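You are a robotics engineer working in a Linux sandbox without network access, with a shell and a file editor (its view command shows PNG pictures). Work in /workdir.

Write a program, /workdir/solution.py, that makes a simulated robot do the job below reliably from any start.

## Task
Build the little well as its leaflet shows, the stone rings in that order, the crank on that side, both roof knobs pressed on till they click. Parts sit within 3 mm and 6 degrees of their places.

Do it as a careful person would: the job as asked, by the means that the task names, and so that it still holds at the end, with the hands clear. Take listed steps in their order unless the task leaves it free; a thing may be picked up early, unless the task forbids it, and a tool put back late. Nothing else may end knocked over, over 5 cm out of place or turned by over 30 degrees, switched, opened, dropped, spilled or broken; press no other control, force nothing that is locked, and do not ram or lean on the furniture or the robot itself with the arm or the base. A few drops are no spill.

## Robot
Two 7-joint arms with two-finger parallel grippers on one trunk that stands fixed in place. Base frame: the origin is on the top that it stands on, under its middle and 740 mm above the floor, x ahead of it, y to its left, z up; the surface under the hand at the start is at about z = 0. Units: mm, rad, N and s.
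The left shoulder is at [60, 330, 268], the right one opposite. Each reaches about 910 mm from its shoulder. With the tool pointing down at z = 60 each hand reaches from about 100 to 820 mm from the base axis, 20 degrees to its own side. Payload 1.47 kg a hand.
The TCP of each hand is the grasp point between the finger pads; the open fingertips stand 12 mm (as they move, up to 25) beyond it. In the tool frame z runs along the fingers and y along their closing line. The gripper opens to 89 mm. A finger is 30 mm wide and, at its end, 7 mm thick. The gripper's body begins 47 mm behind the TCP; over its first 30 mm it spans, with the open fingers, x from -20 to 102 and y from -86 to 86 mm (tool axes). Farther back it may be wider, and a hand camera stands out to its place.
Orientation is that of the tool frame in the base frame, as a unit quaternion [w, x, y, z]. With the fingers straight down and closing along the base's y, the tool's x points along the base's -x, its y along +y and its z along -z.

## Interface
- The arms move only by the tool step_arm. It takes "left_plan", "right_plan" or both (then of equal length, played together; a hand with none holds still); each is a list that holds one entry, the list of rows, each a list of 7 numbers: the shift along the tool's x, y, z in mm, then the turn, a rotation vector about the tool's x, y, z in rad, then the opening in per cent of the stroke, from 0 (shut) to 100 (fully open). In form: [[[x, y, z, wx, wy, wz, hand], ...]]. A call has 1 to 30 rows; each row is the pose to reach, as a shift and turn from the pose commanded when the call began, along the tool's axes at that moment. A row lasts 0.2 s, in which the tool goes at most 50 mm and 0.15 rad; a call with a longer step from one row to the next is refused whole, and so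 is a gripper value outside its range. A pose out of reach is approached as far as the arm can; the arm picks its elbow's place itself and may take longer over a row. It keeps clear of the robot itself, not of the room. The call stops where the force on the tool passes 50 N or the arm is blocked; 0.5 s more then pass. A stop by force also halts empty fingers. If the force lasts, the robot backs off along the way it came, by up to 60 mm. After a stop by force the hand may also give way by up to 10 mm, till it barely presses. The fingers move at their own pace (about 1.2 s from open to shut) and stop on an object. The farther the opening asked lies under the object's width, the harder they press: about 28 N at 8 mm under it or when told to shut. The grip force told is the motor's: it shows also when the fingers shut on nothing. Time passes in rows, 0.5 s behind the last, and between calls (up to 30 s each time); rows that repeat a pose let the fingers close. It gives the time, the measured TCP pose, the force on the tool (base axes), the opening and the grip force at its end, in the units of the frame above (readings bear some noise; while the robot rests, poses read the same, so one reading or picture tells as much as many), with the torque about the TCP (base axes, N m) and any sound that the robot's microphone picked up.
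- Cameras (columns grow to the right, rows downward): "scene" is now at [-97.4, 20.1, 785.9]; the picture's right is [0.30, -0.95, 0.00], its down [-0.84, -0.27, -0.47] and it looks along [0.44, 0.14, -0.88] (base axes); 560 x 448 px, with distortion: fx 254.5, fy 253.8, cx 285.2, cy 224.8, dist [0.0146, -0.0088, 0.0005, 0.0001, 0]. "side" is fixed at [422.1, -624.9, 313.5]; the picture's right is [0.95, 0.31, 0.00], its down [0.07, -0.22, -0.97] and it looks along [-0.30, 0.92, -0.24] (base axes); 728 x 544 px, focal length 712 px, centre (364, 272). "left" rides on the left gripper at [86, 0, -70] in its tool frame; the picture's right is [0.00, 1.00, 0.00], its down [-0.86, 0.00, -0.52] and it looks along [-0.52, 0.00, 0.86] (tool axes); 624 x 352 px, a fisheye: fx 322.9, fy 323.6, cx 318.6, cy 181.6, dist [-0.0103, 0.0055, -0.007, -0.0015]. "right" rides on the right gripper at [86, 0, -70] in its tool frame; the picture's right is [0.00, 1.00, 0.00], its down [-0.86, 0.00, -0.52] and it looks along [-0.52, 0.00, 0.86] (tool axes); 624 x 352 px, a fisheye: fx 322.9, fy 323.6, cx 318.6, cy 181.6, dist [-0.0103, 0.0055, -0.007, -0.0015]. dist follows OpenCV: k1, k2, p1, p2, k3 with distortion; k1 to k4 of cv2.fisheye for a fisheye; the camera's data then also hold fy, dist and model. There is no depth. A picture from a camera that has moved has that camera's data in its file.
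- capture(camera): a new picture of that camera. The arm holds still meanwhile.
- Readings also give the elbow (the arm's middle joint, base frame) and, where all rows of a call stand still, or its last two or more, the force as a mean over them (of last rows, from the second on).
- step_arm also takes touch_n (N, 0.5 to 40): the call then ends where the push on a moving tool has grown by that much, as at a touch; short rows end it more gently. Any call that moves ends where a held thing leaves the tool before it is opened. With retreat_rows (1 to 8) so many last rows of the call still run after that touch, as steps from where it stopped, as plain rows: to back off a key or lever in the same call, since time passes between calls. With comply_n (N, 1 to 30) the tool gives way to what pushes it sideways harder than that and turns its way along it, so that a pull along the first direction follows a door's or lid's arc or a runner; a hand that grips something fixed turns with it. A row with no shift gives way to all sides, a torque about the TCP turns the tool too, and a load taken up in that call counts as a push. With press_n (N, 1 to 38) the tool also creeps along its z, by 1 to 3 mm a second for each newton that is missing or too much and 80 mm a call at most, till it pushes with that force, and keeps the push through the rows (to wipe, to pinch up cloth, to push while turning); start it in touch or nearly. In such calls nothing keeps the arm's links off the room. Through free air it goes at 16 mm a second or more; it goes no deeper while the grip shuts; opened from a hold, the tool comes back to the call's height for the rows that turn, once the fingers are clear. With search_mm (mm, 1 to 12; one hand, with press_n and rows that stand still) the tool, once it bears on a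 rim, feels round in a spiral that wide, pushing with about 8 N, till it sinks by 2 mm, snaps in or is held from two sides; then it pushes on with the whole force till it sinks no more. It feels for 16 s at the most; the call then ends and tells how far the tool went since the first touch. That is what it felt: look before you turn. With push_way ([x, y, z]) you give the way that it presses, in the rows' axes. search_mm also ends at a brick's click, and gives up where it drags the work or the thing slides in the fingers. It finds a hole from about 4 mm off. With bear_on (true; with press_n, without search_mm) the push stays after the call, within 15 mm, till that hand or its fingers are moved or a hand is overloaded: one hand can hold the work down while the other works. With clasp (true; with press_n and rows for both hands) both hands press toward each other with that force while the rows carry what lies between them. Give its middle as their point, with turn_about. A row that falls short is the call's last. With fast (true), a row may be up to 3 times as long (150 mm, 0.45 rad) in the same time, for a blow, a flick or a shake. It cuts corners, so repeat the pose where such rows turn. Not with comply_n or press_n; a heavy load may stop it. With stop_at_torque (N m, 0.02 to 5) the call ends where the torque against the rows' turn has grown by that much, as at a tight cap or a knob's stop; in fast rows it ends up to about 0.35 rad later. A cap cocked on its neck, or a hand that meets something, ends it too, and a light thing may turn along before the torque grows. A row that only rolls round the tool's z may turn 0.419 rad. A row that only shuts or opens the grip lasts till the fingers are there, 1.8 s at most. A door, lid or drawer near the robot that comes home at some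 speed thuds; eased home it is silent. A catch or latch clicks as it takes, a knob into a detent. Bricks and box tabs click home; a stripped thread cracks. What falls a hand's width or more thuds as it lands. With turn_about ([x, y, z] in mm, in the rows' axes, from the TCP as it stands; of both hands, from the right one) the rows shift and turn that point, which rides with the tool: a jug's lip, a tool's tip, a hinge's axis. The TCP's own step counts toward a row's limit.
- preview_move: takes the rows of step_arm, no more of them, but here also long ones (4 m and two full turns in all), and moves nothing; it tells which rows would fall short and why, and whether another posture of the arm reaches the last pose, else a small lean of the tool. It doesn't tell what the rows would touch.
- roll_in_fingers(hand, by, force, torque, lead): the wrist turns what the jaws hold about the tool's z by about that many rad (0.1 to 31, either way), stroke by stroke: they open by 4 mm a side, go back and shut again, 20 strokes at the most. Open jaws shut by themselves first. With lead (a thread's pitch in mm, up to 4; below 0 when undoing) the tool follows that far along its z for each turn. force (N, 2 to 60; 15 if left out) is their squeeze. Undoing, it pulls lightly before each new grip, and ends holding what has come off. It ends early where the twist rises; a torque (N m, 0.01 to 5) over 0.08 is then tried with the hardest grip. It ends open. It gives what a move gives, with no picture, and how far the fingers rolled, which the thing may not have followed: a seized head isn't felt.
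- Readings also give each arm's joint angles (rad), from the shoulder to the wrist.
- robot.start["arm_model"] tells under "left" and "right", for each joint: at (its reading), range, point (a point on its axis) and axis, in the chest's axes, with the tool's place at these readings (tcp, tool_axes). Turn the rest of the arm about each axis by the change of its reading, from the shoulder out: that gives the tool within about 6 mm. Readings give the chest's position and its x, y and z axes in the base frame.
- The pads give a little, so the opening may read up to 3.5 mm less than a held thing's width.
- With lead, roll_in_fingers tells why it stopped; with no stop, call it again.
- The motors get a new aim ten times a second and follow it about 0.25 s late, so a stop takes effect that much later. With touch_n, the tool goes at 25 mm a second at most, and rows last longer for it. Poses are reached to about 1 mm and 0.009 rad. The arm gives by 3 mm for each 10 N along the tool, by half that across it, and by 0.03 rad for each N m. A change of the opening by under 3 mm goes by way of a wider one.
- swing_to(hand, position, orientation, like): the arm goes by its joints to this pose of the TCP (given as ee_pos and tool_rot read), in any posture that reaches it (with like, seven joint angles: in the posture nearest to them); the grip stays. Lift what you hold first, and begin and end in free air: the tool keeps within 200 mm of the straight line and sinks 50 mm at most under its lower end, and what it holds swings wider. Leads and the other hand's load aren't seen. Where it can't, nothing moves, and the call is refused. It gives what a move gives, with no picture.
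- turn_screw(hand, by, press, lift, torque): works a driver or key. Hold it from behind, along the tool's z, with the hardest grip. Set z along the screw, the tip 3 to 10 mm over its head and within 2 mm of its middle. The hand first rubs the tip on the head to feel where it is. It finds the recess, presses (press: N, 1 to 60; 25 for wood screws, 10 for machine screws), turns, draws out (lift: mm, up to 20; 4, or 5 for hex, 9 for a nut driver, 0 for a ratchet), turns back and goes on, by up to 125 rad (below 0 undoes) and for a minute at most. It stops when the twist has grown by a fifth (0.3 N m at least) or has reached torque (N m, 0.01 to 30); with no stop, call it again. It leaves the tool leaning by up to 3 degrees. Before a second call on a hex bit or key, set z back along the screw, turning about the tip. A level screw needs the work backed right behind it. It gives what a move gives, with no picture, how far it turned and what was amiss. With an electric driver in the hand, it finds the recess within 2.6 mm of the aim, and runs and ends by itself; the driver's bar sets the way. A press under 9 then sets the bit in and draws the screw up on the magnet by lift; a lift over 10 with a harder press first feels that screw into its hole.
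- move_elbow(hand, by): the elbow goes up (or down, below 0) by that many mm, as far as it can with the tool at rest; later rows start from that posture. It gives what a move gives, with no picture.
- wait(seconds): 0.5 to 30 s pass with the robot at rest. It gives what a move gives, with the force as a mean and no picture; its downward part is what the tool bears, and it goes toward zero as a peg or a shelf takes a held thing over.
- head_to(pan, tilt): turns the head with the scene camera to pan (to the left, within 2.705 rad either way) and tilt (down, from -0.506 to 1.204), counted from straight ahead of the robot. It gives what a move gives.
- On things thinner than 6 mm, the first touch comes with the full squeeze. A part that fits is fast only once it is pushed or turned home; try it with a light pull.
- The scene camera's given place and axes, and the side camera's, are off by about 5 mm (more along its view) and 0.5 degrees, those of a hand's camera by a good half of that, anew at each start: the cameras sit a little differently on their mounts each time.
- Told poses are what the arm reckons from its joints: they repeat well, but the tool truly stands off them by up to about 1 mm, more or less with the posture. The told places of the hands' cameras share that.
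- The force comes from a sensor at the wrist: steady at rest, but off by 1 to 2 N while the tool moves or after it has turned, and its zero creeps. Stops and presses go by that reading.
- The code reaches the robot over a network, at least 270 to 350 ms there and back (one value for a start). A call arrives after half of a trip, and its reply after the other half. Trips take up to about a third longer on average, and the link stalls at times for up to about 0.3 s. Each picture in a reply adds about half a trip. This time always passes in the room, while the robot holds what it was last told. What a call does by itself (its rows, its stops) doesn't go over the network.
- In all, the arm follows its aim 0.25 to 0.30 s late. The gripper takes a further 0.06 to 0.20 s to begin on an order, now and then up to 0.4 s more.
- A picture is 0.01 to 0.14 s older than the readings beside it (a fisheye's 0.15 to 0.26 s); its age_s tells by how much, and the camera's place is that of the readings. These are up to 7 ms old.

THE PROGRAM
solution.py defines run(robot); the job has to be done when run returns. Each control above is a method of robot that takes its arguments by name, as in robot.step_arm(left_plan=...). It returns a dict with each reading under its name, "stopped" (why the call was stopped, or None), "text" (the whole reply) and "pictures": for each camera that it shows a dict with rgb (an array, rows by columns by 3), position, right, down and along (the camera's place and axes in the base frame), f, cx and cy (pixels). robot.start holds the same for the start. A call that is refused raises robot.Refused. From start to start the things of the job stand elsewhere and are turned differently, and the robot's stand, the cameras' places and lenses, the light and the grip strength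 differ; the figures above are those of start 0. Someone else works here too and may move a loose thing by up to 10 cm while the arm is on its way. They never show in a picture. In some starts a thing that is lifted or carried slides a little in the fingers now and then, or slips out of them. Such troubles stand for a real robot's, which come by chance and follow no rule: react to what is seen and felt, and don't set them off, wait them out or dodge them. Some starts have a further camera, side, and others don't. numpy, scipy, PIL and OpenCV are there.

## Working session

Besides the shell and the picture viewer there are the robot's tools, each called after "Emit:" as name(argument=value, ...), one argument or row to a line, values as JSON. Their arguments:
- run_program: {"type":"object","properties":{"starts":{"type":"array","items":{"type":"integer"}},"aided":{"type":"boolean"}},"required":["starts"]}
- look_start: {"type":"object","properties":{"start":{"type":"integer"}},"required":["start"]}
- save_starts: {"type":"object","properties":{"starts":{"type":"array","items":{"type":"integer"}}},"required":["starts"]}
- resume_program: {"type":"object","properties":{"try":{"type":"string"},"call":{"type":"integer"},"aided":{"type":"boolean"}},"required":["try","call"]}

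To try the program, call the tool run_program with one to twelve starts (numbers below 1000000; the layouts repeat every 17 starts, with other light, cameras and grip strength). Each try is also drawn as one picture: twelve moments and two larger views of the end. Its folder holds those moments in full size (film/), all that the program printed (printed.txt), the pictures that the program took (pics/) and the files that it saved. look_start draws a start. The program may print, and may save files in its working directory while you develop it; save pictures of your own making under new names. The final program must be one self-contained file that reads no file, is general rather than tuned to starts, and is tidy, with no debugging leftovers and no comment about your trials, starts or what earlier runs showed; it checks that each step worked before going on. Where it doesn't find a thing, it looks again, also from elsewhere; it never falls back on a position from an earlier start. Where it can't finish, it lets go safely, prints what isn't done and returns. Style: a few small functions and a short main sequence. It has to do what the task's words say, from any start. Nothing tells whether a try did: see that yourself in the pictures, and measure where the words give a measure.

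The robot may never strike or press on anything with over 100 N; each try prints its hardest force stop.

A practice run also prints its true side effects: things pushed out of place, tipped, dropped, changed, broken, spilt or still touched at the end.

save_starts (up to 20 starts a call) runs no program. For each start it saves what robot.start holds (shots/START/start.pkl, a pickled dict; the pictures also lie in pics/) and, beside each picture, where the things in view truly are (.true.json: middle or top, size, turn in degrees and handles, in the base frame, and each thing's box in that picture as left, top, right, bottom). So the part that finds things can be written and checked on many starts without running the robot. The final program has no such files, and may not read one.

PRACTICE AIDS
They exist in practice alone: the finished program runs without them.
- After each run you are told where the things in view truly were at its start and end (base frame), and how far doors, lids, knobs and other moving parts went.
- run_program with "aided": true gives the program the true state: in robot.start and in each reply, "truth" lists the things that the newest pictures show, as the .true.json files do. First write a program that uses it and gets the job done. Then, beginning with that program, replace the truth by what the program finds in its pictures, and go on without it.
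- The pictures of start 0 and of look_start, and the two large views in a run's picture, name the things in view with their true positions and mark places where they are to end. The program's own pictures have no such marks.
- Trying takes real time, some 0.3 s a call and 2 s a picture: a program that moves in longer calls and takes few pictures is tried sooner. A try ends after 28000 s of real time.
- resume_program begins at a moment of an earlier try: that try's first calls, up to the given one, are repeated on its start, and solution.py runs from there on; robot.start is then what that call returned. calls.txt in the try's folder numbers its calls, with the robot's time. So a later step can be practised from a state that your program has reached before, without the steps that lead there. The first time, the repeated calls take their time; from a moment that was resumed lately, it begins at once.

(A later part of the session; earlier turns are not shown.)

View /workdir/start0/pics/000_side.png

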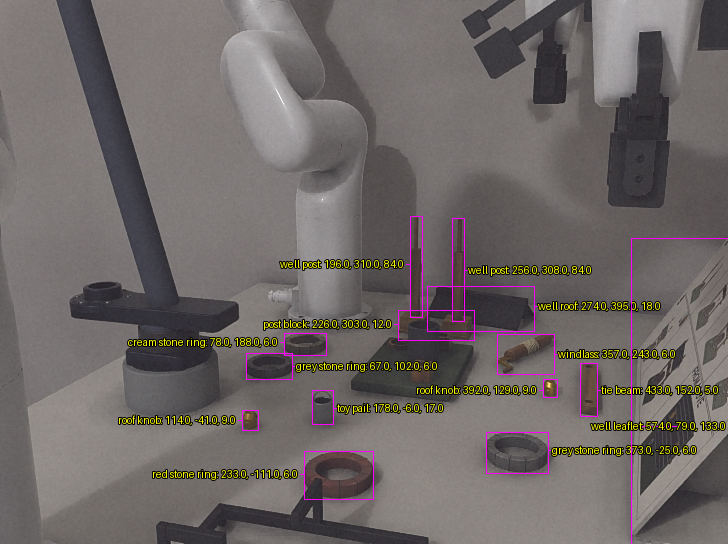

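View /workdir/dev/m.png

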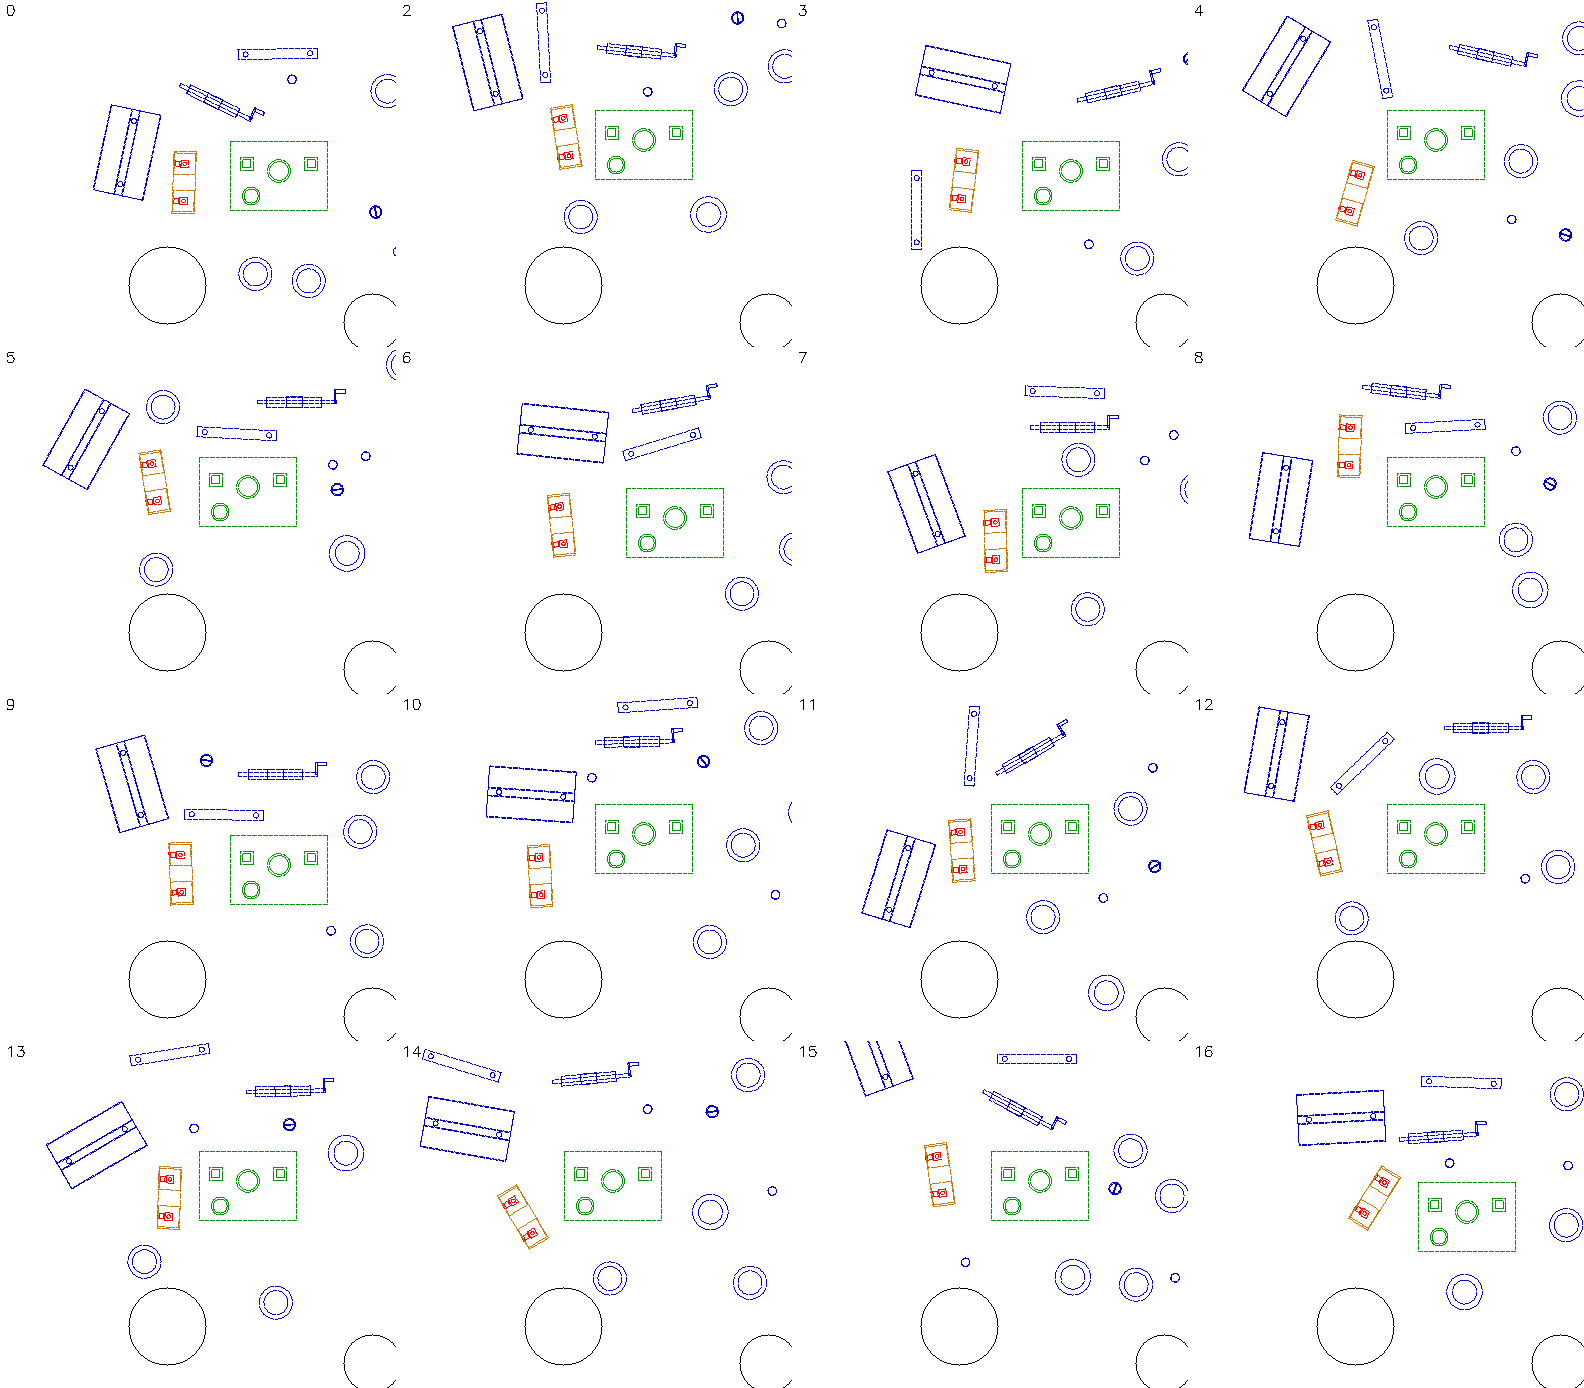

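```bash
cd /workdir && for r in 35 41 44 48; do echo "--- $r"; grep -E "^check|== STEP|SLID|heard" runs/022_start$r/log.txt | cut -c1-110 | sed 's/clock.*//' | paste -sd' ' | sed 's/== STEP/\n/g'; done; grep -h SLID runs/022*/log.txt | head -20
```

```text
--- 35

 0 grey ring  check 0.54 1.23 [-0.12  1.   -0.43 -2.29 -0.57  0.  ] 
 1 cream ring  check 0.66 0.76 [-0.79 -0.3  -0.08 -1.12 -0.35 -0.  ] 
 2 grey ring  check 0.59 0.73 [ 0.4   0.33 -0.28 -0.29 -1.16  0.  ] 
 3 red ring  check 0.54 1.71 [-0.43  0.38 -0.24  0.46 -0.13  0.  ] 
 4 pail  check 0.42 1.72 [ 0.22  0.11 -1.56  0.29 -0.13  0.04] 
 5 post  check 0.52 1.78 [ 0.29  0.05  1.14  0.01 -0.03 -1.19] 
 6 post  check 0.50 1.76 [ 0.32  0.02  0.88  0.02 -0.09  0.73] 
 7 windlass  check 0.52 1.73 [-0.87 -0.67  0.52  1.68 -0.16 -0.71] 
 8 beam  check 0.68 1.66 [-0.57  0.47  0.32  1.16 -0.02  0.14] 
 9 roof  check 0.53 1.75 [ 0.7  -0.7   0.29 -0.4   0.34  0.39] 
 10 knob    TEXT heard: snap check 0.45 2.00 [-0.01  2.03  0.95 -1.11 -0.87  0.  ] 
 11 knob    TEXT heard: snap check 0.48 2.00 [ 0.4   0.08  0.95 -0.07  0.24  0.  ]
--- 41

 0 grey ring  check 0.55 1.17 [ 0.52 -0.08 -0.22  0.85 -0.82  0.  ] 
 1 cream ring  check 0.55 0.85 [-0.85 -0.05 -0.31  1.25 -0.48 -0.  ] 
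 2 grey ring  check 0.47 1.08 [ 0.07 -1.19  0.34  0.82  0.96  0.  ] 
 3 red ring  check 0.55 1.83 [-0.46 -0.9  -0.02  0.23  0.15  0.  ] 
 4 pail  check 0.32 1.72 [ 0.26  0.25 -0.93 -0.47 -0.69  0.57] 
 5 post  check 0.51 1.77 [-0.15  0.42  0.72  0.05 -0.35  0.1 ] 
 6 post  check 0.43 1.77 [ 0.31  0.24  0.64  0.08 -0.27  1.15] 
 7 windlass  check 0.51 1.06 [-0.69 -2.93  0.35  1.35 -0.92  0.56] 
 8 beam  check 0.50 1.56 [ 1.11  2.41  0.29 -4.06  0.17  0.19] 
 9 roof  check 0.46 1.78 [ 0.39  1.25  0.34 -0.13 -0.2   0.15] 
 10 knob    TEXT heard: snap check 0.50 1.25 [-0.54  1.89 -0.23  0.47  0.12 -0.  ] 
 11 knob    TEXT heard: snap check 0.60 1.63 [ 0.62  0.99  0.4  -0.01 -0.79  0.  ]
--- 44

 0 grey ring  check 0.62 1.36 [-0.63 -0.85 -0.07  0.11 -1.38  0.  ] 
 1 cream ring  check 0.61 0.84 [ 0.04 -0.73 -0.33 -0.66 -0.35 -0.  ] 
 2 grey ring  check 0.59 0.72 [ 0.91 -0.32 -0.21 -0.03 -0.76 -0.  ] 
 3 red ring  check 0.54 1.72 [ 0.37 -0.56  0.11  0.16 -0.22 -0.  ] 
 4 pail  check 0.44 1.72 [-1.09 -0.81 -0.56 -1.17  0.08 -1.57] 
 5 post  check 0.53 1.76 [-0.15 -0.33  0.43  0.05 -0.34  0.59] 
 6 post  check 0.48 1.76 [-0.21  0.33  0.3   0.11 -0.35  0.74] 
 7 windlass  check 0.59 1.43 [ 0.06 -0.94  0.78  0.45 -0.37  0.44] 
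 8 beam  check 0.69 1.58 [-0.05 -0.99  0.08 -1.75  0.16 -0.18] 
 9 roof  check 0.55 1.67 [ 0.02 -0.52  0.19 -0.21  0.34 -0.12] 
 10 knob    TEXT heard: snap check 0.48 2.00 [ 1.3   0.69  1.12 -0.07 -0.69 -0.  ] 
 11 knob    TEXT heard: snap check 0.50 2.00 [-0.05  0.41  1.34  0.35 -0.51 -0.  ]
--- 48

 0 grey ring  check 0.53 1.19 [ 1.6  -0.21  0.65  0.41 -0.04  0.  ] 
 1 cream ring  check 0.65 0.90 [-0.25 -0.5  -0.34  0.36  0.19  0.  ] 
 2 grey ring  check 0.63 0.63 [ 0.13 -0.38 -0.45 -0.55  0.36 -0.  ] 
 3 red ring  check 0.59 1.76 [ 0.24  0.01 -0.12  0.09 -0.34  0.  ] 
 4 pail  check 0.39 1.72 [-0.55 -0.76 -0.82 -0.06  0.53  1.29] 
 5 post  check 0.55 1.76 [-0.66  0.03  0.76  0.05 -0.44  0.05] 
 6 post  check 0.48 1.76 [-0.43 -0.09  0.46  0.04 -0.3   0.92] 
 7 windlass  check 0.58 1.26 [-0.09 -1.15  0.76 -0.24 -0.22  0.45] 
 8 beam  check 0.57 1.54 [ 2.25 -1.33  0.11 -1.13 -0.03  0.05] 
 9 roof  check 0.55 1.38 [-0.19 -1.12  0.58  0.01  0.2  -0.36] 
 10 knob    TEXT heard: snap check 0.58 1.63 [0.2  0.54 0.39 0.5  0.39 0.  ] 
 11 knob    TEXT heard: snap check 0.46 2.00 [0.88 0.59 1.05 0.81 0.17 0.  ]
hold firm 0.35 [-1.41 -1.29 -0.63] slid 0.56 [-2.67  0.07 -0.1 ] SLID
```

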